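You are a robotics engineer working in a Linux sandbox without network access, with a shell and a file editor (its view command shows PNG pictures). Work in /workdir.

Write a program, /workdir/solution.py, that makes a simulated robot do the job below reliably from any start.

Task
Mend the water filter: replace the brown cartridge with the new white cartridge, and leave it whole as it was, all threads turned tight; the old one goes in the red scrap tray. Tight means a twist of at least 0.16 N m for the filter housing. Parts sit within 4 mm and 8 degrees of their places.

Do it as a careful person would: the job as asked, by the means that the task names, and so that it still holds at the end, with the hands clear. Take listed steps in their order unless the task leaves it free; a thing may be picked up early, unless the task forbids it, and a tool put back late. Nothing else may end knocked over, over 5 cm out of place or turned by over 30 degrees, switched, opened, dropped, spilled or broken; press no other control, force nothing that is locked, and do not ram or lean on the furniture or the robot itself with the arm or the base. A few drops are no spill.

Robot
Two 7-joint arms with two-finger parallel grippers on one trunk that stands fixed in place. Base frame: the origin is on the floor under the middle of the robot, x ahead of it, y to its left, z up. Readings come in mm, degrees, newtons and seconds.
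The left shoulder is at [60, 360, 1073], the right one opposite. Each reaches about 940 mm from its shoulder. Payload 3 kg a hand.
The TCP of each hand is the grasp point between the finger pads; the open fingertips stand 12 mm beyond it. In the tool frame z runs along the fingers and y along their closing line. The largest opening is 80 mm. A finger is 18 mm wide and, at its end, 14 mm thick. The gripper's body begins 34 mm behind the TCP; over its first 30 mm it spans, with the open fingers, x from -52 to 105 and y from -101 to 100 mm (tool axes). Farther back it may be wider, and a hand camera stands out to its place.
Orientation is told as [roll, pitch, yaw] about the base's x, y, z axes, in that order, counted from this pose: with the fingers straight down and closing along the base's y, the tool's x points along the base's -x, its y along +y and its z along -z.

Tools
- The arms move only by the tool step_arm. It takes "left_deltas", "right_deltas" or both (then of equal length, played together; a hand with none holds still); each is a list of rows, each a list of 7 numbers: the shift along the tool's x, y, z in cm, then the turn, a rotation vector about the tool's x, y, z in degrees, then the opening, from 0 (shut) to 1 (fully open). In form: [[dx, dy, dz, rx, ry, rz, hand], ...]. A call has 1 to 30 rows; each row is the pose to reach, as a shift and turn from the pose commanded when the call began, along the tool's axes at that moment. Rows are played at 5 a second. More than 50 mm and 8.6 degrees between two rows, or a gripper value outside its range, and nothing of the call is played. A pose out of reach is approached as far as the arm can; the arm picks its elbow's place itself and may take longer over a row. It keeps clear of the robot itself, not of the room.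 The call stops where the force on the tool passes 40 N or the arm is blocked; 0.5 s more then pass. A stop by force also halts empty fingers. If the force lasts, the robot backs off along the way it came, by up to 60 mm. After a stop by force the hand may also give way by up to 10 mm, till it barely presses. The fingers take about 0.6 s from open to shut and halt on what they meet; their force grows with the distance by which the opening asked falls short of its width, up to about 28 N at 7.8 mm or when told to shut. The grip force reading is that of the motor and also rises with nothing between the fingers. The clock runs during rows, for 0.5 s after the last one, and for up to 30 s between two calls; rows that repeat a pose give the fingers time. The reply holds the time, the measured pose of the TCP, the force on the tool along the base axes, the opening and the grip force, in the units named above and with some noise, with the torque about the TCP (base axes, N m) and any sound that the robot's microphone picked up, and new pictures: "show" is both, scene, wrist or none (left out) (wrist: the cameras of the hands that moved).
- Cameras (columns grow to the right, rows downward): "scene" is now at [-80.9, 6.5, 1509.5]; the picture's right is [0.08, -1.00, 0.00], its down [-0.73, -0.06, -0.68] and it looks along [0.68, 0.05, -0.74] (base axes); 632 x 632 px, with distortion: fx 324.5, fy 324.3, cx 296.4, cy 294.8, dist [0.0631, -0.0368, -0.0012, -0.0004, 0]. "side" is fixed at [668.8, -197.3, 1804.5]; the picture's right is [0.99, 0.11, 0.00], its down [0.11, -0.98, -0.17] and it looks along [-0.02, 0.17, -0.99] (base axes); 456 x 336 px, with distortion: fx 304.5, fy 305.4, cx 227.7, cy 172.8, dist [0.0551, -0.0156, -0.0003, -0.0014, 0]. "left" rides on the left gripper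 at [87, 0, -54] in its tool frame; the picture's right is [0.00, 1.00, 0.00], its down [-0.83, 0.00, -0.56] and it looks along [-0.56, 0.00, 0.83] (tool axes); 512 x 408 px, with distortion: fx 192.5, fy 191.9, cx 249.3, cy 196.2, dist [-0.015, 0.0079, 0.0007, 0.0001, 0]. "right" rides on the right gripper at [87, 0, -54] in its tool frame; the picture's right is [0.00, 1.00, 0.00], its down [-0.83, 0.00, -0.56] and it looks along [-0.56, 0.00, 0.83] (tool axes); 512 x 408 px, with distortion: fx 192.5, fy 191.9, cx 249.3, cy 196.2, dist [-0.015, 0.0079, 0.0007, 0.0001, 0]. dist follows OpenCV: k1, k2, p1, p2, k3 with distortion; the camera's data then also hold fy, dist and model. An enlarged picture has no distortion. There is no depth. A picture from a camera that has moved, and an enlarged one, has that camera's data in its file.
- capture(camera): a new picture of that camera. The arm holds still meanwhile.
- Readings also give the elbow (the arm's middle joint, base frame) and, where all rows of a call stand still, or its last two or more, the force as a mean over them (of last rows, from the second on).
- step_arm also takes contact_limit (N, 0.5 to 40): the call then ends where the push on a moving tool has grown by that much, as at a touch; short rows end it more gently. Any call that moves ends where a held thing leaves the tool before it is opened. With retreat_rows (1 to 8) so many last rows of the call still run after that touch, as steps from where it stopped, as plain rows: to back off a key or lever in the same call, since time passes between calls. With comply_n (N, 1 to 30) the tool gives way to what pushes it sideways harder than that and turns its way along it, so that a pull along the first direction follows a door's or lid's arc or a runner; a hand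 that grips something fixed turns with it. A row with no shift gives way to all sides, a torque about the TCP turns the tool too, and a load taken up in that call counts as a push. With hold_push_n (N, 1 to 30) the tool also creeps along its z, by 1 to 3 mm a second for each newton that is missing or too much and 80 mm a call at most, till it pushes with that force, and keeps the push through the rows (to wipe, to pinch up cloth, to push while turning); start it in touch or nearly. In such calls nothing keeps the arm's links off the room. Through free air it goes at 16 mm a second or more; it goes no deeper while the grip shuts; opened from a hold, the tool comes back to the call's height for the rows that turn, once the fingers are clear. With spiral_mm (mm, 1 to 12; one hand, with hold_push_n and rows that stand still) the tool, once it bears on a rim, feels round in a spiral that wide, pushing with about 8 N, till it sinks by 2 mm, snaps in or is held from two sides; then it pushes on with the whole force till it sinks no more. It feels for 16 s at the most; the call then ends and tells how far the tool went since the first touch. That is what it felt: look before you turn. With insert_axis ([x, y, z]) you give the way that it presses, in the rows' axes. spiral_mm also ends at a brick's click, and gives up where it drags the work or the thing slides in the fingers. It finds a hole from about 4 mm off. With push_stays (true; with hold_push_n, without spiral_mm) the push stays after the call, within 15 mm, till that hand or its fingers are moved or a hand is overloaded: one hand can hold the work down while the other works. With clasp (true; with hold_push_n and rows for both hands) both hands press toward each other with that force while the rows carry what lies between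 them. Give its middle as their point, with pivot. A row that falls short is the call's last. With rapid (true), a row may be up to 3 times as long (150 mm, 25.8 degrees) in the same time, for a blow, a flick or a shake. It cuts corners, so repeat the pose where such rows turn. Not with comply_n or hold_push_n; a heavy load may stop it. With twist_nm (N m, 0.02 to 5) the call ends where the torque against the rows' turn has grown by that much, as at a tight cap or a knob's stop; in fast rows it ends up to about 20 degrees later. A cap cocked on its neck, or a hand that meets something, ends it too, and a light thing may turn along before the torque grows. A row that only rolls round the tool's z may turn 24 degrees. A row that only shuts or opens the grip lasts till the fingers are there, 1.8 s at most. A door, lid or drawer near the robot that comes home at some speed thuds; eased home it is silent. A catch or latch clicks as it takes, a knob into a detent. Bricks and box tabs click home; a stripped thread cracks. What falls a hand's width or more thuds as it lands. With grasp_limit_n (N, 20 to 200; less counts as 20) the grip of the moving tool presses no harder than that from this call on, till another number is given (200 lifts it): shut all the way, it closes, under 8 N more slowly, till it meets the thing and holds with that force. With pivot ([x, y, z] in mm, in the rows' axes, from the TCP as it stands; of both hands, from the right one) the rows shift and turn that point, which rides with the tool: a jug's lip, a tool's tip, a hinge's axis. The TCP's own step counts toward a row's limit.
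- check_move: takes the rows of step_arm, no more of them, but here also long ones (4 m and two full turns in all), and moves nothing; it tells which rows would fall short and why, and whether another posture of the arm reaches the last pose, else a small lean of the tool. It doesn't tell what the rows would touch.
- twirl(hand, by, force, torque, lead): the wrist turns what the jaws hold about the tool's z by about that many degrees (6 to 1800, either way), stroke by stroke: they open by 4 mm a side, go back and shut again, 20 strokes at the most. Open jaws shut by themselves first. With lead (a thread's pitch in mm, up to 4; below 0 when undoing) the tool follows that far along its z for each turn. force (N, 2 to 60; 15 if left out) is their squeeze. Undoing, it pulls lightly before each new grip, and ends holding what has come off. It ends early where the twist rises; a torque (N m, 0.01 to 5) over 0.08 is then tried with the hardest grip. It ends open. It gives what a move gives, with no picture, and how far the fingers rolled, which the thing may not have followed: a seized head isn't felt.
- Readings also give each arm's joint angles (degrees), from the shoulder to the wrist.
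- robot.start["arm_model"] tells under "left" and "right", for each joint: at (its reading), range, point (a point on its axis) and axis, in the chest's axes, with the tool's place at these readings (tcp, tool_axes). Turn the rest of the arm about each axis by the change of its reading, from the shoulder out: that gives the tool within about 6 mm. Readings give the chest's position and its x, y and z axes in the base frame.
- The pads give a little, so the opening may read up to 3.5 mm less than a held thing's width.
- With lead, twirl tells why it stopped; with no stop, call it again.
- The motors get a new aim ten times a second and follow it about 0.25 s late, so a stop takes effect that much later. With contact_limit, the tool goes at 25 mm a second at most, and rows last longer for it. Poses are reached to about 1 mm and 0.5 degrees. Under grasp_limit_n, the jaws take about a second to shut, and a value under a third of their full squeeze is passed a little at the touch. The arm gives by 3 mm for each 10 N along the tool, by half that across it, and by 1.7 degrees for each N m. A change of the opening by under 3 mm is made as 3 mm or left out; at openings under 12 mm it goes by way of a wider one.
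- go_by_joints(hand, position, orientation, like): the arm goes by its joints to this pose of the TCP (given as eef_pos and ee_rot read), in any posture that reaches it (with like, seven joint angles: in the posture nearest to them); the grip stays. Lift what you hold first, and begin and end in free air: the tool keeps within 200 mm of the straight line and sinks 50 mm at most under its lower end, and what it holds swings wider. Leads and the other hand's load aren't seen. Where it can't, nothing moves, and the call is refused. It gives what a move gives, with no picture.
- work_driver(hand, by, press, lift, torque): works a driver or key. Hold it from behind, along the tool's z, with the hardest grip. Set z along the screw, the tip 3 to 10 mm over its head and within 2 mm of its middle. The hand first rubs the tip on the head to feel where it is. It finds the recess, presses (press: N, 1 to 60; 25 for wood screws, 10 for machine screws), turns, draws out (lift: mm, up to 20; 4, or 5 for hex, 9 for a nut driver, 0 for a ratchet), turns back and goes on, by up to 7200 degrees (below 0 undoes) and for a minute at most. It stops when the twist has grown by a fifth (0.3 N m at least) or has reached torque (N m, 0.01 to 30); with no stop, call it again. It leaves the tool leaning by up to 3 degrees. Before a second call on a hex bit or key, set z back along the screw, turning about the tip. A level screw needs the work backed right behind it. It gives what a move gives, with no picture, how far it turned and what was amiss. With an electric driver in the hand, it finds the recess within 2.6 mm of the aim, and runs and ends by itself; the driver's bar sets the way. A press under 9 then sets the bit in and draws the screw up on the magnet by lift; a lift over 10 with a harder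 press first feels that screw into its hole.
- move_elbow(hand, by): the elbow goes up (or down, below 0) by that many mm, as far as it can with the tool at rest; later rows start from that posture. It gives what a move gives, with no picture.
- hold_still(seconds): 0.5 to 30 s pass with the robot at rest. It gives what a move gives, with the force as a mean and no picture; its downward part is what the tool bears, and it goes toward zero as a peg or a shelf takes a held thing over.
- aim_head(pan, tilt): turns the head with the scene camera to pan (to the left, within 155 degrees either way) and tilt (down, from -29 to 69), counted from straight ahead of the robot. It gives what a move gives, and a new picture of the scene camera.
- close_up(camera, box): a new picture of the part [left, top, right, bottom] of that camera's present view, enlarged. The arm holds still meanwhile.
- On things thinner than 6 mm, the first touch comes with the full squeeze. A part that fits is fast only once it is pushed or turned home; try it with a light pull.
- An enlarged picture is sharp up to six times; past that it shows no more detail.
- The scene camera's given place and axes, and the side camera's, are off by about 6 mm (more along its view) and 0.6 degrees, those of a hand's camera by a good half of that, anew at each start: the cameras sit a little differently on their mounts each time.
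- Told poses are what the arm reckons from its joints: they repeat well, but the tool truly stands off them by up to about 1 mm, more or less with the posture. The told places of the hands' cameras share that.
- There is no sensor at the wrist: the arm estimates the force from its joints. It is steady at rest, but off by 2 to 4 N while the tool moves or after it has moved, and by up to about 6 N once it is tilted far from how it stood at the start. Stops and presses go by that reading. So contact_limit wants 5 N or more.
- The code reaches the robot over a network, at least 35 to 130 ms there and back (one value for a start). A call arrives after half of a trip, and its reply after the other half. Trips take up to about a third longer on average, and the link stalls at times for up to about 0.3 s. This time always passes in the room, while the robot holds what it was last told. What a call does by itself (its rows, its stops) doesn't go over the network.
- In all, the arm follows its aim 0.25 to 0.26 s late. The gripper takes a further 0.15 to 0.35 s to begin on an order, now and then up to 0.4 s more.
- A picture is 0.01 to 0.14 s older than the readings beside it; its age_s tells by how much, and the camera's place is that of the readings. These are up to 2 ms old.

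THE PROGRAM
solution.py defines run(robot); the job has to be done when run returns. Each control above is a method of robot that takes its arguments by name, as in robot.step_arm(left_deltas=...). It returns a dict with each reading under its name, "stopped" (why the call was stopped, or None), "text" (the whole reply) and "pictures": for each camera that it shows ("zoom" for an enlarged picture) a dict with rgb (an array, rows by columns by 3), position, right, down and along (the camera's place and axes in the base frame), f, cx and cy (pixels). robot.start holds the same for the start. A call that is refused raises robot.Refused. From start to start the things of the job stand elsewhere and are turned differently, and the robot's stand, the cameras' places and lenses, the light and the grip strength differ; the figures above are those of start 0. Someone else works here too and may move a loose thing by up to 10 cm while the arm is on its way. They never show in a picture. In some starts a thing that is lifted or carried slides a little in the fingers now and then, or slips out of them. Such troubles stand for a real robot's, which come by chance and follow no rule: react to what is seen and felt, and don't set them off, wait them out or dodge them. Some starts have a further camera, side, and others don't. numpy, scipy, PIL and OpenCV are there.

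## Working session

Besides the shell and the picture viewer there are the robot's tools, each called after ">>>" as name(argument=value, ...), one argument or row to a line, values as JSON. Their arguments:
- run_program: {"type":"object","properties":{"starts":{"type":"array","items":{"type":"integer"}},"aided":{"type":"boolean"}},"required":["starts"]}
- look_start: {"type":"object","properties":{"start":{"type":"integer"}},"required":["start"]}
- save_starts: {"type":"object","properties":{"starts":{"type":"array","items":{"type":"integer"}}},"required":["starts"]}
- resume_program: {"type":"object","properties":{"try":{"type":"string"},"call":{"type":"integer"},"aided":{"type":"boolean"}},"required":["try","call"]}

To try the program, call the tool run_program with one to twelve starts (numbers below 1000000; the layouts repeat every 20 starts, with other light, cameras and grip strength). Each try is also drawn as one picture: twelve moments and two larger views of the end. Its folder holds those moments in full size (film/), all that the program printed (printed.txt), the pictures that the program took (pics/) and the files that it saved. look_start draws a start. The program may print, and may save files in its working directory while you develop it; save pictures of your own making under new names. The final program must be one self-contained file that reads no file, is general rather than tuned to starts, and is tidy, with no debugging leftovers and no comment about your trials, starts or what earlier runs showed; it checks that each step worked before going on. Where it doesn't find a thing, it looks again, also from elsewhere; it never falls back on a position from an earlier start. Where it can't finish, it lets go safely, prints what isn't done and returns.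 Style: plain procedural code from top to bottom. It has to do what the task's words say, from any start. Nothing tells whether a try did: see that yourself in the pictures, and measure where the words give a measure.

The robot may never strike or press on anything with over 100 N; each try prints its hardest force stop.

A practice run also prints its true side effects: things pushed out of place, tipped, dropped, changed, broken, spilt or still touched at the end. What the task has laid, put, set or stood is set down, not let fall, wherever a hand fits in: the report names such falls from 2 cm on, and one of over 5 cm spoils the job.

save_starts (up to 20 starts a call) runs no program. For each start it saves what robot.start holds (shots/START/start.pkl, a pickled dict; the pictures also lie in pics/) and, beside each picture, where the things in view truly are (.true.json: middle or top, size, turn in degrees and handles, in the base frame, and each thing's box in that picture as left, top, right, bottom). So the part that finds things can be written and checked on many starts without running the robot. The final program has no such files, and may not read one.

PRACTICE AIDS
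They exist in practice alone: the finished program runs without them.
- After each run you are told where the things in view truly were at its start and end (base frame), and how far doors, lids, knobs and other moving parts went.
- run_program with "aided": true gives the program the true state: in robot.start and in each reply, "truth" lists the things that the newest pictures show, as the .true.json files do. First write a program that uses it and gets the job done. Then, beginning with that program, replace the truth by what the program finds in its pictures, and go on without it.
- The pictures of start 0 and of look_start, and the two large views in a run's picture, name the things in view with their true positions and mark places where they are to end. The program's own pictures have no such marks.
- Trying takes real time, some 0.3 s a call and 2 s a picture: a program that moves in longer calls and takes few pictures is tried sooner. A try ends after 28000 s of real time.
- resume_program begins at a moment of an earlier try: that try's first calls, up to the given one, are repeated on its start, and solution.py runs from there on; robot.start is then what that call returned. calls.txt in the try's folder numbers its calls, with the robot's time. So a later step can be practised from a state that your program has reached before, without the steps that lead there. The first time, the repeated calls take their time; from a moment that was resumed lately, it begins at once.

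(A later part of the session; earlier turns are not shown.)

>>> run_program(
  starts=[100,101,102,103,104,105,106,107,108,109,110,111],
  aided=false,
)

```text
start 100: the program ran to its end; ended at 348 s after 268 calls; force stops 0; side effects: none; picture: runs/026_start100/film.png
truly, at the start (base frame, mm): water filter base middle [635.0, -18.0, 815.0], turned -76.0 degrees; white cartridge middle [686.0, 276.0, 811.0], turned -65.0 degrees; cartridge stopper middle [616.0, 23.0, 899.0], turned -76.0 degrees; filter housing middle [616.0, 23.0, 852.0], turned -76.0 degrees; brown cartridge middle [616.0, 23.0, 838.0], turned -76.0 degrees; filter scrap top [674.0, -308.0, 754.0], turned -71.0 degrees; red scrap tray middle [674.0, -308.0, 767.0], turned -71.0 degrees; teal tray middle [686.0, 276.0, 756.0], turned -65.0 degrees
truly, at the end (base frame, mm): water filter base middle [636.0, -17.0, 815.0], turned -77.0 degrees; white cartridge middle [619.0, 24.0, 838.0], turned -82.0 degrees; cartridge stopper middle [619.0, 24.0, 899.0], turned -63.0 degrees; filter housing middle [618.0, 24.0, 852.0], turned 19.0 degrees; brown cartridge middle [672.0, -309.0, 811.0], turned -60.0 degrees; filter scrap top [674.0, -308.0, 754.0], turned -71.0 degrees
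The housing is tight, at a twist of about 0.47 N m.
The filter is mended.

start 101: the program ran to its end; ended at 376 s after 266 calls; force stops 0; side effects: none; picture: runs/026_start101/film.png
truly, at the start (base frame, mm): water filter base middle [734.0, -31.0, 815.0], turned -98.0 degrees; white cartridge middle [754.0, 229.0, 811.0], turned -80.0 degrees; cartridge stopper middle [732.0, 15.0, 899.0], turned -98.0 degrees; filter housing middle [732.0, 15.0, 852.0], turned -98.0 degrees; brown cartridge middle [732.0, 15.0, 838.0], turned -98.0 degrees; filter scrap top [724.0, -345.0, 754.0], turned -106.0 degrees; red scrap tray middle [724.0, -345.0, 767.0], turned -106.0 degrees; water filter leaflet middle [949.0, -281.0, 883.0], turned -91.0 degrees
truly, at the end (base frame, mm): water filter base middle [733.0, -30.0, 815.0], turned -98.0 degrees; white cartridge middle [731.0, 15.0, 838.0], turned -64.0 degrees; cartridge stopper middle [731.0, 15.0, 899.0], turned -127.0 degrees; filter housing middle [731.0, 15.0, 852.0], turned -2.0 degrees; brown cartridge middle [722.0, -344.0, 811.0], turned -128.0 degrees; filter scrap top [724.0, -345.0, 754.0], turned -106.0 degrees
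The housing is tight, at a twist of about 0.52 N m.
The filter is mended.

start 102: the program ran to its end; ended at 363 s after 267 calls; force stops 0; side effects: none; picture: runs/026_start102/film.png
truly, at the start (base frame, mm): water filter base middle [676.0, -76.0, 815.0], turned -156.0 degrees; white cartridge middle [696.0, 169.0, 811.0], turned -78.0 degrees; cartridge stopper middle [713.0, -50.0, 899.0], turned -156.0 degrees; filter housing middle [713.0, -50.0, 852.0], turned -156.0 degrees; brown cartridge middle [713.0, -50.0, 838.0], turned -156.0 degrees; filter scrap top [671.0, -323.0, 754.0], turned -66.0 degrees; teal tray middle [696.0, 169.0, 756.0], turned -78.0 degrees; red scrap tray middle [671.0, -323.0, 767.0], turned -66.0 degrees
truly, at the end (base frame, mm): water filter base middle [676.0, -74.0, 815.0], turned -157.0 degrees; white cartridge middle [714.0, -49.0, 838.0], turned -64.0 degrees; cartridge stopper middle [714.0, -49.0, 899.0], turned -157.0 degrees; filter housing middle [714.0, -49.0, 852.0], turned -64.0 degrees; brown cartridge middle [670.0, -324.0, 811.0], turned -156.0 degrees; filter scrap top [671.0, -323.0, 754.0], turned -66.0 degrees
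The housing is tight, at a twist of about 0.59 N m.
The filter is mended.

start 103: the program ran to its end; ended at 349 s after 259 calls; force stops 0; side effects: none; picture: runs/026_start103/film.png
truly, at the start (base frame, mm): water filter base middle [735.0, 7.0, 815.0], turned -93.0 degrees; white cartridge middle [714.0, 277.0, 811.0], turned -103.0 degrees; cartridge stopper middle [729.0, 52.0, 899.0], turned -93.0 degrees; filter housing middle [729.0, 52.0, 852.0], turned -93.0 degrees; brown cartridge middle [729.0, 52.0, 838.0], turned -93.0 degrees; filter scrap top [707.0, -237.0, 754.0], turned -71.0 degrees; red scrap tray middle [707.0, -237.0, 767.0], turned -71.0 degrees
truly, at the end (base frame, mm): water filter base middle [736.0, 7.0, 815.0], turned -93.0 degrees; white cartridge middle [730.0, 52.0, 838.0], turned -73.0 degrees; cartridge stopper middle [730.0, 52.0, 899.0], turned -122.0 degrees; filter housing middle [730.0, 52.0, 852.0], turned 5.0 degrees; brown cartridge middle [705.0, -238.0, 811.0], turned -122.0 degrees; filter scrap top [708.0, -237.0, 754.0], turned -71.0 degrees
The housing is tight, at a twist of about 0.57 N m.
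The filter is mended.

start 104: the program ran to its end; ended at 360 s after 270 calls; force stops 0; side effects: none; picture: runs/026_start104/film.png
truly, at the start (base frame, mm): water filter base middle [545.0, -48.0, 815.0], turned -76.0 degrees; white cartridge middle [578.0, 259.0, 811.0], turned -63.0 degrees; cartridge stopper middle [526.0, -7.0, 899.0], turned -76.0 degrees; filter housing middle [526.0, -7.0, 852.0], turned -76.0 degrees; brown cartridge middle [526.0, -7.0, 838.0], turned -76.0 degrees; filter scrap top [561.0, -287.0, 754.0], turned -82.0 degrees; red scrap tray middle [561.0, -287.0, 767.0], turned -82.0 degrees; teal tray middle [578.0, 259.0, 756.0], turned -63.0 degrees; water filter leaflet middle [812.0, -187.0, 883.0], turned -86.0 degrees
truly, at the end (base frame, mm): water filter base middle [546.0, -47.0, 815.0], turned -76.0 degrees; white cartridge middle [526.0, -6.0, 838.0], turned -62.0 degrees; cartridge stopper middle [526.0, -6.0, 899.0], turned -62.0 degrees; filter housing middle [526.0, -6.0, 852.0], turned 22.0 degrees; brown cartridge middle [558.0, -285.0, 811.0], turned -60.0 degrees; filter scrap top [561.0, -287.0, 754.0], turned -82.0 degrees; teal tray middle [578.0, 259.0, 756.0], turned -63.0 degrees; red scrap tray middle [561.0, -287.0, 767.0], turned -82.0 degrees
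The housing is tight, at a twist of about 0.39 N m.
The filter is mended.

start 105: the program ran to its end; ended at 360 s after 271 calls; force stops 0; side effects: none; picture: runs/026_start105/film.png
truly, at the start (base frame, mm): water filter base middle [669.0, 41.0, 815.0], turned -107.0 degrees; white cartridge middle [683.0, 320.0, 811.0], turned -104.0 degrees; cartridge stopper middle [674.0, 86.0, 899.0], turned -107.0 degrees; filter housing middle [674.0, 86.0, 852.0], turned -107.0 degrees; brown cartridge middle [674.0, 86.0, 838.0], turned -107.0 degrees; filter scrap top [680.0, -213.0, 754.0], turned -99.0 degrees; red scrap tray middle [680.0, -213.0, 767.0], turned -99.0 degrees; water filter leaflet middle [903.0, -161.0, 883.0], turned -95.0 degrees; teal tray middle [683.0, 320.0, 756.0], turned -104.0 degrees
truly, at the end (base frame, mm): water filter base middle [670.0, 41.0, 815.0], turned -108.0 degrees; white cartridge middle [675.0, 86.0, 838.0], turned -75.0 degrees; cartridge stopper middle [675.0, 86.0, 899.0], turned -123.0 degrees; filter housing middle [675.0, 86.0, 852.0], turned -11.0 degrees; brown cartridge middle [677.0, -214.0, 811.0], turned -121.0 degrees; filter scrap top [680.0, -213.0, 754.0], turned -99.0 degrees
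The housing is tight, at a twist of about 0.56 N m.
The filter is mended.

start 106: the program ran to its end; ended at 341 s after 261 calls; force stops 0; side effects: none; picture: runs/026_start106/film.png
truly, at the start (base frame, mm): water filter base middle [578.0, 17.0, 815.0], turned -73.0 degrees; white cartridge middle [613.0, 339.0, 811.0], turned -105.0 degrees; cartridge stopper middle [557.0, 57.0, 899.0], turned -73.0 degrees; filter housing middle [557.0, 57.0, 852.0], turned -73.0 degrees; brown cartridge middle [557.0, 57.0, 838.0], turned -73.0 degrees; filter scrap top [607.0, -232.0, 754.0], turned -77.0 degrees; teal tray middle [613.0, 339.0, 756.0], turned -105.0 degrees; red scrap tray middle [607.0, -232.0, 767.0], turned -77.0 degrees; water filter leaflet middle [822.0, -159.0, 883.0], turned -87.0 degrees
truly, at the end (base frame, mm): water filter base middle [578.0, 17.0, 815.0], turned -74.0 degrees; white cartridge middle [558.0, 57.0, 838.0], turned -91.0 degrees; cartridge stopper middle [558.0, 57.0, 899.0], turned -57.0 degrees; filter housing middle [558.0, 57.0, 852.0], turned 20.0 degrees; brown cartridge middle [604.0, -233.0, 811.0], turned -43.0 degrees; filter scrap top [607.0, -232.0, 754.0], turned -77.0 degrees; teal tray middle [613.0, 339.0, 756.0], turned -105.0 degrees; red scrap tray middle [607.0, -232.0, 767.0], turned -77.0 degrees
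The housing is tight, at a twist of about 0.64 N m.
The filter is mended.

start 107: the program ran to its end; ended at 358 s after 264 calls; force stops 0; side effects: none; picture: runs/026_start107/film.png
truly, at the start (base frame, mm): water filter base middle [633.0, 103.0, 815.0], turned -74.0 degrees; white cartridge middle [635.0, 354.0, 811.0], turned -74.0 degrees; cartridge stopper middle [612.0, 144.0, 899.0], turned -74.0 degrees; filter housing middle [612.0, 144.0, 852.0], turned -74.0 degrees; brown cartridge middle [612.0, 144.0, 838.0], turned -74.0 degrees; filter scrap top [610.0, -193.0, 754.0], turned -76.0 degrees; water filter leaflet middle [897.0, -104.0, 883.0], turned -81.0 degrees; red scrap tray middle [610.0, -193.0, 767.0], turned -76.0 degrees; teal tray middle [635.0, 354.0, 756.0], turned -74.0 degrees
truly, at the end (base frame, mm): water filter base middle [633.0, 104.0, 815.0], turned -74.0 degrees; white cartridge middle [613.0, 145.0, 838.0], turned -73.0 degrees; cartridge stopper middle [613.0, 146.0, 899.0], turned -54.0 degrees; filter housing middle [613.0, 145.0, 852.0], turned 22.0 degrees; brown cartridge middle [608.0, -192.0, 811.0], turned -59.0 degrees; filter scrap top [610.0, -193.0, 754.0], turned -76.0 degrees; red scrap tray middle [610.0, -193.0, 767.0], turned -76.0 degrees
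The housing is tight, at a twist of about 0.34 N m.
The filter is mended.

start 108: the program ran to its end; ended at 357 s after 261 calls; force stops 0; side effects: none; picture: runs/026_start108/film.png
truly, at the start (base frame, mm): water filter base middle [609.0, 3.0, 815.0], turned -119.0 degrees; white cartridge middle [650.0, 301.0, 811.0], turned -104.0 degrees; cartridge stopper middle [623.0, 46.0, 899.0], turned -119.0 degrees; filter housing middle [623.0, 46.0, 852.0], turned -119.0 degrees; brown cartridge middle [623.0, 46.0, 838.0], turned -119.0 degrees; filter scrap top [591.0, -228.0, 754.0], turned -85.0 degrees; red scrap tray middle [591.0, -228.0, 767.0], turned -85.0 degrees; teal tray middle [650.0, 301.0, 756.0], turned -104.0 degrees
truly, at the end (base frame, mm): water filter base middle [609.0, 4.0, 815.0], turned -119.0 degrees; white cartridge middle [623.0, 46.0, 838.0], turned -90.0 degrees; cartridge stopper middle [623.0, 46.0, 899.0], turned -120.0 degrees; filter housing middle [623.0, 47.0, 852.0], turned -24.0 degrees; brown cartridge middle [586.0, -230.0, 811.0], turned -134.0 degrees; filter scrap top [591.0, -228.0, 754.0], turned -85.0 degrees; red scrap tray middle [591.0, -228.0, 767.0], turned -85.0 degrees
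The housing is tight, at a twist of about 0.64 N m.
The filter is mended.

start 109: the program ran to its end; ended at 352 s after 262 calls; force stops 0; side effects: none; picture: runs/026_start109/film.png
truly, at the start (base frame, mm): water filter base middle [669.0, 36.0, 815.0], turned -50.0 degrees; white cartridge middle [655.0, 330.0, 811.0], turned -102.0 degrees; cartridge stopper middle [633.0, 65.0, 899.0], turned -50.0 degrees; filter housing middle [633.0, 65.0, 852.0], turned -50.0 degrees; brown cartridge middle [633.0, 65.0, 838.0], turned -50.0 degrees; filter scrap top [667.0, -206.0, 754.0], turned -92.0 degrees; red scrap tray middle [667.0, -206.0, 767.0], turned -92.0 degrees; teal tray middle [655.0, 330.0, 756.0], turned -102.0 degrees
truly, at the end (base frame, mm): water filter base middle [669.0, 36.0, 815.0], turned -51.0 degrees; white cartridge middle [634.0, 66.0, 838.0], turned -104.0 degrees; cartridge stopper middle [634.0, 66.0, 899.0], turned -52.0 degrees; filter housing middle [634.0, 66.0, 852.0], turned 43.0 degrees; brown cartridge middle [665.0, -206.0, 811.0], turned -49.0 degrees; filter scrap top [668.0, -205.0, 754.0], turned -92.0 degrees
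The housing is tight, at a twist of about 0.70 N m.
The filter is mended.

start 110: the program ran to its end; ended at 344 s after 262 calls; force stops 0; side effects: none; picture: runs/026_start110/film.png
truly, at the start (base frame, mm): water filter base middle [450.0, -56.0, 815.0], turned -73.0 degrees; white cartridge middle [506.0, 263.0, 811.0], turned -98.0 degrees; cartridge stopper middle [428.0, -16.0, 899.0], turned -73.0 degrees; filter housing middle [428.0, -16.0, 852.0], turned -73.0 degrees; brown cartridge middle [428.0, -16.0, 838.0], turned -73.0 degrees; filter scrap top [463.0, -303.0, 754.0], turned -90.0 degrees; water filter leaflet middle [701.0, -231.0, 883.0], turned -88.0 degrees; window handle middle [917.0, -243.0, 1377.0], turned to 0.0 degrees (shut 0.0, open 90.0); red scrap tray middle [463.0, -303.0, 767.0], turned -90.0 degrees; teal tray middle [506.0, 263.0, 756.0], turned -98.0 degrees
truly, at the end (base frame, mm): water filter base middle [449.0, -56.0, 815.0], turned -74.0 degrees; white cartridge middle [429.0, -16.0, 838.0], turned -98.0 degrees; cartridge stopper middle [429.0, -16.0, 899.0], turned -59.0 degrees; filter housing middle [429.0, -16.0, 852.0], turned 23.0 degrees; brown cartridge middle [464.0, -305.0, 811.0], turned -58.0 degrees; filter scrap top [463.0, -303.0, 754.0], turned -90.0 degrees; teal tray middle [506.0, 263.0, 756.0], turned -98.0 degrees; red scrap tray middle [463.0, -303.0, 767.0], turned -90.0 degrees; water filter leaflet middle [701.0, -231.0, 883.0], turned -88.0 degrees
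truly, parts that move: window handle turns from 0 (shut) to 90 (open) degrees: 0 at the start, 0 to 0 on the way, 0 at the end
The housing is tight, at a twist of about 0.87 N m.
The filter is mended.

start 111: the program ran to its end; ended at 368 s after 281 calls; force stops 0; side effects: none; picture: runs/026_start111/film.png
truly, at the start (base frame, mm): water filter base middle [704.0, -34.0, 815.0], turned -113.0 degrees; white cartridge middle [713.0, 206.0, 811.0], turned -90.0 degrees; cartridge stopper middle [714.0, 10.0, 899.0], turned -113.0 degrees; filter housing middle [714.0, 10.0, 852.0], turned -113.0 degrees; brown cartridge middle [714.0, 10.0, 838.0], turned -113.0 degrees; filter scrap top [702.0, -302.0, 754.0], turned -79.0 degrees; teal tray middle [713.0, 206.0, 756.0], turned -90.0 degrees; red scrap tray middle [702.0, -302.0, 767.0], turned -79.0 degrees
truly, at the end (base frame, mm): water filter base middle [704.0, -34.0, 815.0], turned -114.0 degrees; white cartridge middle [714.0, 10.0, 838.0], turned -91.0 degrees; cartridge stopper middle [714.0, 10.0, 899.0], turned -128.0 degrees; filter housing middle [714.0, 10.0, 852.0], turned -19.0 degrees; brown cartridge middle [700.0, -302.0, 811.0], turned -128.0 degrees; filter scrap top [703.0, -302.0, 754.0], turned -79.0 degrees
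Could not set the new cartridge on the filter: the new cartridge slipped out.
The housing is tight, at a twist of about 0.54 N m.
The filter is mended.
```

View /workdir/runs/026_start111/film.png

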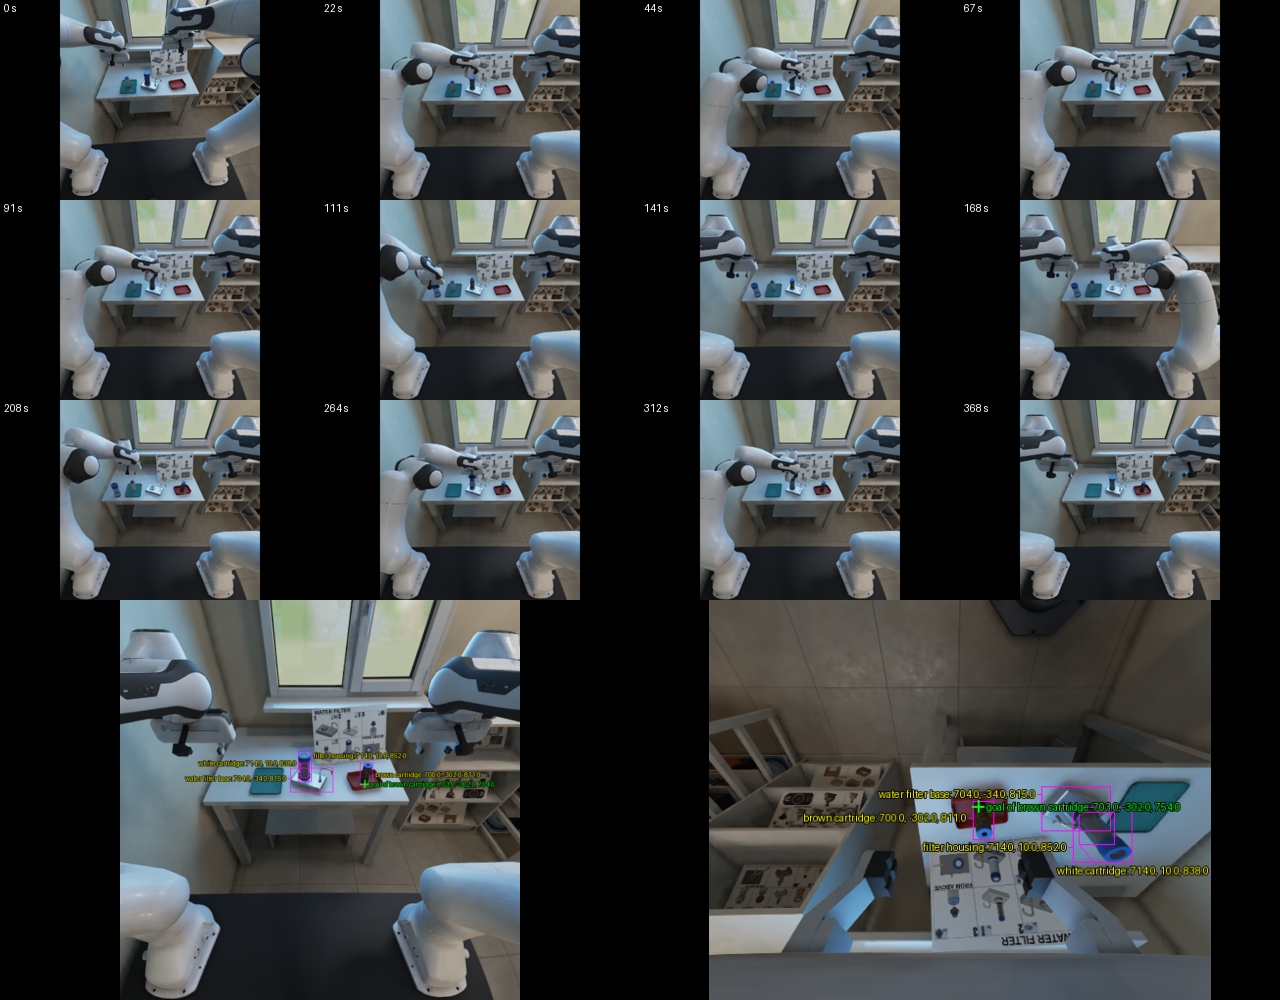

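>>> run_program(
  starts=[112,113,114,115,116,117,118,119,2040,2041,2042,2043],
  aided=false,
)

```text
start 112: the program ran to its end; ended at 349 s after 260 calls; force stops 0; side effects: none; picture: runs/027_start112/film.png
truly, at the start (base frame, mm): water filter base middle [564.0, 12.0, 815.0], turned -100.0 degrees; white cartridge middle [618.0, 296.0, 811.0], turned -122.0 degrees; cartridge stopper middle [563.0, 57.0, 899.0], turned -100.0 degrees; filter housing middle [563.0, 57.0, 852.0], turned -100.0 degrees; brown cartridge middle [563.0, 57.0, 838.0], turned -100.0 degrees; filter scrap top [563.0, -234.0, 754.0], turned -74.0 degrees; teal tray middle [618.0, 296.0, 756.0], turned -122.0 degrees; red scrap tray middle [563.0, -234.0, 767.0], turned -74.0 degrees; water filter leaflet middle [788.0, -171.0, 883.0], turned -86.0 degrees
truly, at the end (base frame, mm): water filter base middle [562.0, 12.0, 815.0], turned -102.0 degrees; white cartridge middle [563.0, 58.0, 838.0], turned -95.0 degrees; cartridge stopper middle [563.0, 58.0, 899.0], turned -128.0 degrees; filter housing middle [563.0, 58.0, 852.0], turned -4.0 degrees; brown cartridge middle [562.0, -235.0, 811.0], turned -115.0 degrees; filter scrap top [563.0, -234.0, 754.0], turned -74.0 degrees; red scrap tray middle [563.0, -234.0, 767.0], turned -74.0 degrees; teal tray middle [618.0, 296.0, 756.0], turned -122.0 degrees
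The housing is tight, at a twist of about 0.89 N m.
The filter is mended.

start 113: the program ran to its end; ended at 357 s after 268 calls; force stops 0; side effects: none; picture: runs/027_start113/film.png
truly, at the start (base frame, mm): water filter base middle [641.0, 48.0, 815.0], turned -90.0 degrees; white cartridge middle [722.0, 331.0, 811.0], turned -69.0 degrees; cartridge stopper middle [632.0, 93.0, 899.0], turned -90.0 degrees; filter housing middle [632.0, 93.0, 852.0], turned -90.0 degrees; brown cartridge middle [632.0, 93.0, 838.0], turned -90.0 degrees; filter scrap top [652.0, -182.0, 754.0], turned -91.0 degrees; teal tray middle [722.0, 331.0, 756.0], turned -69.0 degrees; red scrap tray middle [652.0, -182.0, 767.0], turned -91.0 degrees
truly, at the end (base frame, mm): water filter base middle [641.0, 48.0, 815.0], turned -91.0 degrees; white cartridge middle [634.0, 93.0, 838.0], turned -85.0 degrees; cartridge stopper middle [634.0, 93.0, 899.0], turned -61.0 degrees; filter housing middle [634.0, 93.0, 852.0], turned 7.0 degrees; brown cartridge middle [650.0, -182.0, 811.0], turned -121.0 degrees; filter scrap top [653.0, -182.0, 754.0], turned -91.0 degrees
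The housing is tight, at a twist of about 0.59 N m.
The filter is mended.

start 114: the program ran to its end; ended at 372 s after 267 calls; force stops 0; side effects: none; picture: runs/027_start114/film.png
truly, at the start (base frame, mm): water filter base middle [731.0, 12.0, 815.0], turned -78.0 degrees; white cartridge middle [757.0, 330.0, 811.0], turned -87.0 degrees; cartridge stopper middle [713.0, 54.0, 899.0], turned -78.0 degrees; filter housing middle [713.0, 54.0, 852.0], turned -78.0 degrees; brown cartridge middle [713.0, 54.0, 838.0], turned -78.0 degrees; filter scrap top [705.0, -242.0, 754.0], turned -69.0 degrees; teal tray middle [757.0, 330.0, 756.0], turned -87.0 degrees; red scrap tray middle [705.0, -242.0, 767.0], turned -69.0 degrees; water filter leaflet middle [981.0, -166.0, 883.0], turned -91.0 degrees
truly, at the end (base frame, mm): water filter base middle [731.0, 13.0, 815.0], turned -78.0 degrees; white cartridge middle [713.0, 55.0, 838.0], turned -72.0 degrees; cartridge stopper middle [714.0, 55.0, 899.0], turned -63.0 degrees; filter housing middle [713.0, 54.0, 852.0], turned 11.0 degrees; brown cartridge middle [702.0, -242.0, 811.0], turned -62.0 degrees; filter scrap top [705.0, -242.0, 754.0], turned -69.0 degrees
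The housing is tight, at a twist of about 0.46 N m.
The filter is mended.

start 115: the program ran to its end; ended at 357 s after 260 calls; force stops 0; side effects: none; picture: runs/027_start115/film.png
truly, at the start (base frame, mm): water filter base middle [568.0, 51.0, 815.0], turned -58.0 degrees; white cartridge middle [615.0, 300.0, 811.0], turned -108.0 degrees; cartridge stopper middle [537.0, 85.0, 899.0], turned -58.0 degrees; filter housing middle [537.0, 85.0, 852.0], turned -58.0 degrees; brown cartridge middle [537.0, 85.0, 838.0], turned -58.0 degrees; filter scrap top [617.0, -221.0, 754.0], turned -70.0 degrees; red scrap tray middle [617.0, -221.0, 767.0], turned -70.0 degrees; teal tray middle [615.0, 300.0, 756.0], turned -108.0 degrees; water filter leaflet middle [821.0, -179.0, 883.0], turned -88.0 degrees
truly, at the end (base frame, mm): water filter base middle [568.0, 53.0, 815.0], turned -58.0 degrees; white cartridge middle [538.0, 86.0, 838.0], turned -108.0 degrees; cartridge stopper middle [538.0, 86.0, 899.0], turned -57.0 degrees; filter housing middle [537.0, 86.0, 852.0], turned 39.0 degrees; brown cartridge middle [614.0, -221.0, 811.0], turned -59.0 degrees; filter scrap top [618.0, -221.0, 754.0], turned -70.0 degrees; red scrap tray middle [618.0, -221.0, 767.0], turned -70.0 degrees; teal tray middle [615.0, 300.0, 756.0], turned -108.0 degrees
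The housing is tight, at a twist of about 0.43 N m.
The filter is mended.

start 116: the program ran to its end; ended at 367 s after 262 calls; force stops 0; side effects: none; picture: runs/027_start116/film.png
truly, at the start (base frame, mm): water filter base middle [605.0, 17.0, 815.0], turned -127.0 degrees; white cartridge middle [637.0, 328.0, 811.0], turned -78.0 degrees; cartridge stopper middle [625.0, 57.0, 899.0], turned -127.0 degrees; filter housing middle [625.0, 57.0, 852.0], turned -127.0 degrees; brown cartridge middle [625.0, 57.0, 838.0], turned -127.0 degrees; filter scrap top [626.0, -230.0, 754.0], turned -73.0 degrees; red scrap tray middle [626.0, -230.0, 767.0], turned -73.0 degrees; water filter leaflet middle [905.0, -144.0, 883.0], turned -93.0 degrees; teal tray middle [637.0, 328.0, 756.0], turned -78.0 degrees
truly, at the end (base frame, mm): water filter base middle [603.0, 18.0, 815.0], turned -131.0 degrees; white cartridge middle [625.0, 57.0, 838.0], turned -82.0 degrees; cartridge stopper middle [626.0, 57.0, 899.0], turned -131.0 degrees; filter housing middle [626.0, 57.0, 852.0], turned -38.0 degrees; brown cartridge middle [624.0, -230.0, 811.0], turned -127.0 degrees; filter scrap top [626.0, -230.0, 754.0], turned -73.0 degrees; teal tray middle [637.0, 328.0, 756.0], turned -78.0 degrees; red scrap tray middle [626.0, -230.0, 767.0], turned -73.0 degrees
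The housing is tight, at a twist of about 0.84 N m.
The filter is mended.

start 117: the program ran to its end; ended at 355 s after 258 calls; force stops 0; side effects: none; picture: runs/027_start117/film.png
truly, at the start (base frame, mm): water filter base middle [724.0, 2.0, 815.0], turned -107.0 degrees; white cartridge middle [720.0, 287.0, 811.0], turned -127.0 degrees; cartridge stopper middle [729.0, 47.0, 899.0], turned -107.0 degrees; filter housing middle [729.0, 47.0, 852.0], turned -107.0 degrees; brown cartridge middle [729.0, 47.0, 838.0], turned -107.0 degrees; filter scrap top [690.0, -279.0, 754.0], turned -107.0 degrees; red scrap tray middle [690.0, -279.0, 767.0], turned -107.0 degrees; teal tray middle [720.0, 287.0, 756.0], turned -127.0 degrees
truly, at the end (base frame, mm): water filter base middle [724.0, 2.0, 815.0], turned -108.0 degrees; white cartridge middle [730.0, 47.0, 838.0], turned -98.0 degrees; cartridge stopper middle [729.0, 48.0, 899.0], turned -123.0 degrees; filter housing middle [730.0, 47.0, 852.0], turned -13.0 degrees; brown cartridge middle [689.0, -281.0, 811.0], turned -121.0 degrees; filter scrap top [691.0, -279.0, 754.0], turned -107.0 degrees
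The housing is tight, at a twist of about 0.58 N m.
The filter is mended.

start 118: the program ran to its end; ended at 366 s after 259 calls; force stops 0; side effects: none; picture: runs/027_start118/film.png
truly, at the start (base frame, mm): water filter base middle [545.0, 36.0, 815.0], turned -96.0 degrees; white cartridge middle [599.0, 259.0, 811.0], turned -87.0 degrees; cartridge stopper middle [541.0, 81.0, 899.0], turned -96.0 degrees; filter housing middle [541.0, 81.0, 852.0], turned -96.0 degrees; brown cartridge middle [541.0, 81.0, 838.0], turned -96.0 degrees; filter scrap top [568.0, -235.0, 754.0], turned -73.0 degrees; red scrap tray middle [568.0, -235.0, 767.0], turned -73.0 degrees; water filter leaflet middle [799.0, -211.0, 883.0], turned -86.0 degrees; teal tray middle [599.0, 259.0, 756.0], turned -87.0 degrees
truly, at the end (base frame, mm): water filter base middle [546.0, 37.0, 815.0], turned -96.0 degrees; white cartridge middle [542.0, 82.0, 838.0], turned -87.0 degrees; cartridge stopper middle [542.0, 82.0, 899.0], turned -126.0 degrees; filter housing middle [541.0, 82.0, 852.0], turned 0.0 degrees; brown cartridge middle [568.0, -236.0, 811.0], turned -125.0 degrees; filter scrap top [569.0, -235.0, 754.0], turned -73.0 degrees; red scrap tray middle [569.0, -235.0, 767.0], turned -73.0 degrees; teal tray middle [599.0, 259.0, 756.0], turned -87.0 degrees
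The housing is tight, at a twist of about 0.65 N m.
The filter is mended.

start 119: the program ran to its end; ended at 390 s after 275 calls; force stops 0; side effects: none; picture: runs/027_start119/film.png
truly, at the start (base frame, mm): water filter base middle [673.0, 75.0, 815.0], turned -106.0 degrees; white cartridge middle [676.0, 326.0, 811.0], turned -108.0 degrees; cartridge stopper middle [677.0, 120.0, 899.0], turned -106.0 degrees; filter housing middle [677.0, 120.0, 852.0], turned -106.0 degrees; brown cartridge middle [677.0, 120.0, 838.0], turned -106.0 degrees; filter scrap top [657.0, -218.0, 754.0], turned -90.0 degrees; red scrap tray middle [657.0, -218.0, 767.0], turned -90.0 degrees; teal tray middle [676.0, 326.0, 756.0], turned -108.0 degrees
truly, at the end (base frame, mm): water filter base middle [673.0, 75.0, 815.0], turned -106.0 degrees; white cartridge middle [677.0, 120.0, 838.0], turned -123.0 degrees; cartridge stopper middle [678.0, 120.0, 899.0], turned -120.0 degrees; filter housing middle [677.0, 120.0, 852.0], turned -11.0 degrees; brown cartridge middle [654.0, -218.0, 811.0], turned -120.0 degrees; filter scrap top [657.0, -218.0, 754.0], turned -90.0 degrees
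The housing is tight, at a twist of about 0.56 N m.
The filter is mended.

start 2040: the program ran to its end; ended at 353 s after 262 calls; force stops 0; side effects: none; picture: runs/027_start2040/film.png
truly, at the start (base frame, mm): water filter base middle [635.0, -18.0, 815.0], turned -76.0 degrees; white cartridge middle [685.0, 276.0, 811.0], turned -65.0 degrees; cartridge stopper middle [616.0, 23.0, 899.0], turned -76.0 degrees; filter housing middle [616.0, 23.0, 852.0], turned -76.0 degrees; brown cartridge middle [616.0, 23.0, 838.0], turned -76.0 degrees; filter scrap top [674.0, -308.0, 754.0], turned -71.0 degrees; red scrap tray middle [674.0, -308.0, 767.0], turned -71.0 degrees; teal tray middle [685.0, 276.0, 756.0], turned -65.0 degrees
truly, at the end (base frame, mm): water filter base middle [635.0, -17.0, 815.0], turned -77.0 degrees; white cartridge middle [617.0, 25.0, 838.0], turned -66.0 degrees; cartridge stopper middle [617.0, 24.0, 899.0], turned -61.0 degrees; filter housing middle [617.0, 24.0, 852.0], turned 19.0 degrees; brown cartridge middle [671.0, -309.0, 811.0], turned -60.0 degrees; filter scrap top [674.0, -308.0, 754.0], turned -71.0 degrees
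The housing is tight, at a twist of about 0.86 N m.
The filter is mended.

start 2041: the program ran to its end; ended at 362 s after 270 calls; force stops 0; side effects: none; picture: runs/027_start2041/film.png
truly, at the start (base frame, mm): water filter base middle [734.0, -31.0, 815.0], turned -98.0 degrees; white cartridge middle [754.0, 229.0, 811.0], turned -80.0 degrees; cartridge stopper middle [732.0, 15.0, 899.0], turned -98.0 degrees; filter housing middle [732.0, 15.0, 852.0], turned -98.0 degrees; brown cartridge middle [732.0, 15.0, 838.0], turned -98.0 degrees; filter scrap top [724.0, -345.0, 754.0], turned -106.0 degrees; red scrap tray middle [724.0, -345.0, 767.0], turned -106.0 degrees; teal tray middle [754.0, 229.0, 756.0], turned -80.0 degrees; water filter leaflet middle [949.0, -281.0, 883.0], turned -91.0 degrees
truly, at the end (base frame, mm): water filter base middle [734.0, -30.0, 815.0], turned -99.0 degrees; white cartridge middle [733.0, 15.0, 838.0], turned -66.0 degrees; cartridge stopper middle [734.0, 16.0, 899.0], turned -128.0 degrees; filter housing middle [733.0, 15.0, 852.0], turned -3.0 degrees; brown cartridge middle [722.0, -345.0, 811.0], turned -127.0 degrees; filter scrap top [724.0, -345.0, 754.0], turned -106.0 degrees
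The housing is tight, at a twist of about 0.57 N m.
The filter is mended.

start 2042: the program ran to its end; ended at 365 s after 279 calls; force stops 0; side effects: none; picture: runs/027_start2042/film.png
truly, at the start (base frame, mm): water filter base middle [676.0, -76.0, 815.0], turned -156.0 degrees; white cartridge middle [696.0, 169.0, 811.0], turned -78.0 degrees; cartridge stopper middle [713.0, -50.0, 899.0], turned -156.0 degrees; filter housing middle [713.0, -50.0, 852.0], turned -156.0 degrees; brown cartridge middle [713.0, -50.0, 838.0], turned -156.0 degrees; filter scrap top [671.0, -323.0, 754.0], turned -66.0 degrees; red scrap tray middle [671.0, -323.0, 767.0], turned -66.0 degrees; teal tray middle [696.0, 169.0, 756.0], turned -78.0 degrees; water filter leaflet middle [963.0, -244.0, 883.0], turned -94.0 degrees
truly, at the end (base frame, mm): water filter base middle [675.0, -74.0, 815.0], turned -157.0 degrees; white cartridge middle [713.0, -49.0, 838.0], turned -64.0 degrees; cartridge stopper middle [713.0, -49.0, 899.0], turned -157.0 degrees; filter housing middle [713.0, -49.0, 852.0], turned -38.0 degrees; brown cartridge middle [669.0, -323.0, 811.0], turned -155.0 degrees; filter scrap top [672.0, -323.0, 754.0], turned -66.0 degrees
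Could not take the housing off: the housing slipped out.
The housing is tight, at a twist of about 0.84 N m.
The filter is mended.

start 2043: the program ran to its end; ended at 349 s after 266 calls; force stops 0; side effects: none; picture: runs/027_start2043/film.png
truly, at the start (base frame, mm): water filter base middle [735.0, 8.0, 815.0], turned -93.0 degrees; white cartridge middle [714.0, 278.0, 811.0], turned -103.0 degrees; cartridge stopper middle [729.0, 52.0, 899.0], turned -93.0 degrees; filter housing middle [729.0, 52.0, 852.0], turned -93.0 degrees; brown cartridge middle [729.0, 52.0, 838.0], turned -93.0 degrees; filter scrap top [708.0, -236.0, 754.0], turned -71.0 degrees; teal tray middle [714.0, 278.0, 756.0], turned -103.0 degrees; red scrap tray middle [708.0, -236.0, 767.0], turned -71.0 degrees
truly, at the end (base frame, mm): water filter base middle [734.0, 8.0, 815.0], turned -95.0 degrees; white cartridge middle [730.0, 53.0, 838.0], turned -76.0 degrees; cartridge stopper middle [729.0, 53.0, 899.0], turned -65.0 degrees; filter housing middle [730.0, 53.0, 852.0], turned 0.0 degrees; brown cartridge middle [705.0, -237.0, 811.0], turned -62.0 degrees; filter scrap top [709.0, -236.0, 754.0], turned -71.0 degrees
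The housing is tight, at a twist of about 0.83 N m.
The filter is mended.
```

```bash
cd /workdir; diff <(cut -c1-40 runs/027_start119/calls.txt | awk '{print $2,$3,$4}' | head -5) /dev/null; grep -c . runs/027_start119/calls.txt; head -c 600 runs/027_start119/calls.txt
```

```text
1,5d0
< 1.4 s aim_head
< 1.6 s close_up
< 6.0 s step_arm
< 9.6 s step_arm
< 9.7 s close_up
275
1 1.4 s aim_head
2 1.6 s close_up
3 6.0 s step_arm
4 9.6 s step_arm
5 9.7 s close_up
6 11.5 s step_arm
7 11.6 s close_up
8 12.8 s step_arm
9 13.0 s close_up
10 15.3 s step_arm
11 15.5 s close_up
12 19.4 s step_arm
13 19.6 s close_up
14 22.9 s step_arm
15 23.2 s close_up
16 24.2 s step_arm
17 25.1 s step_arm
18 25.9 s step_arm
19 28.6 s step_arm
20 30.8 s step_arm
21 30.9 s close_up
22 37.1 s step_arm
23 37.2 s close_up
24 39.6 s step_arm
25 41.0 s step_arm
26 41.9 s step_arm
27 42.7 s step_arm
28 43.6 s step_arm
29 45.7 s step_arm
30 47.8 s step_arm
31 49.3 s step_arm
32 51.5 s step_arm
33 52.
```

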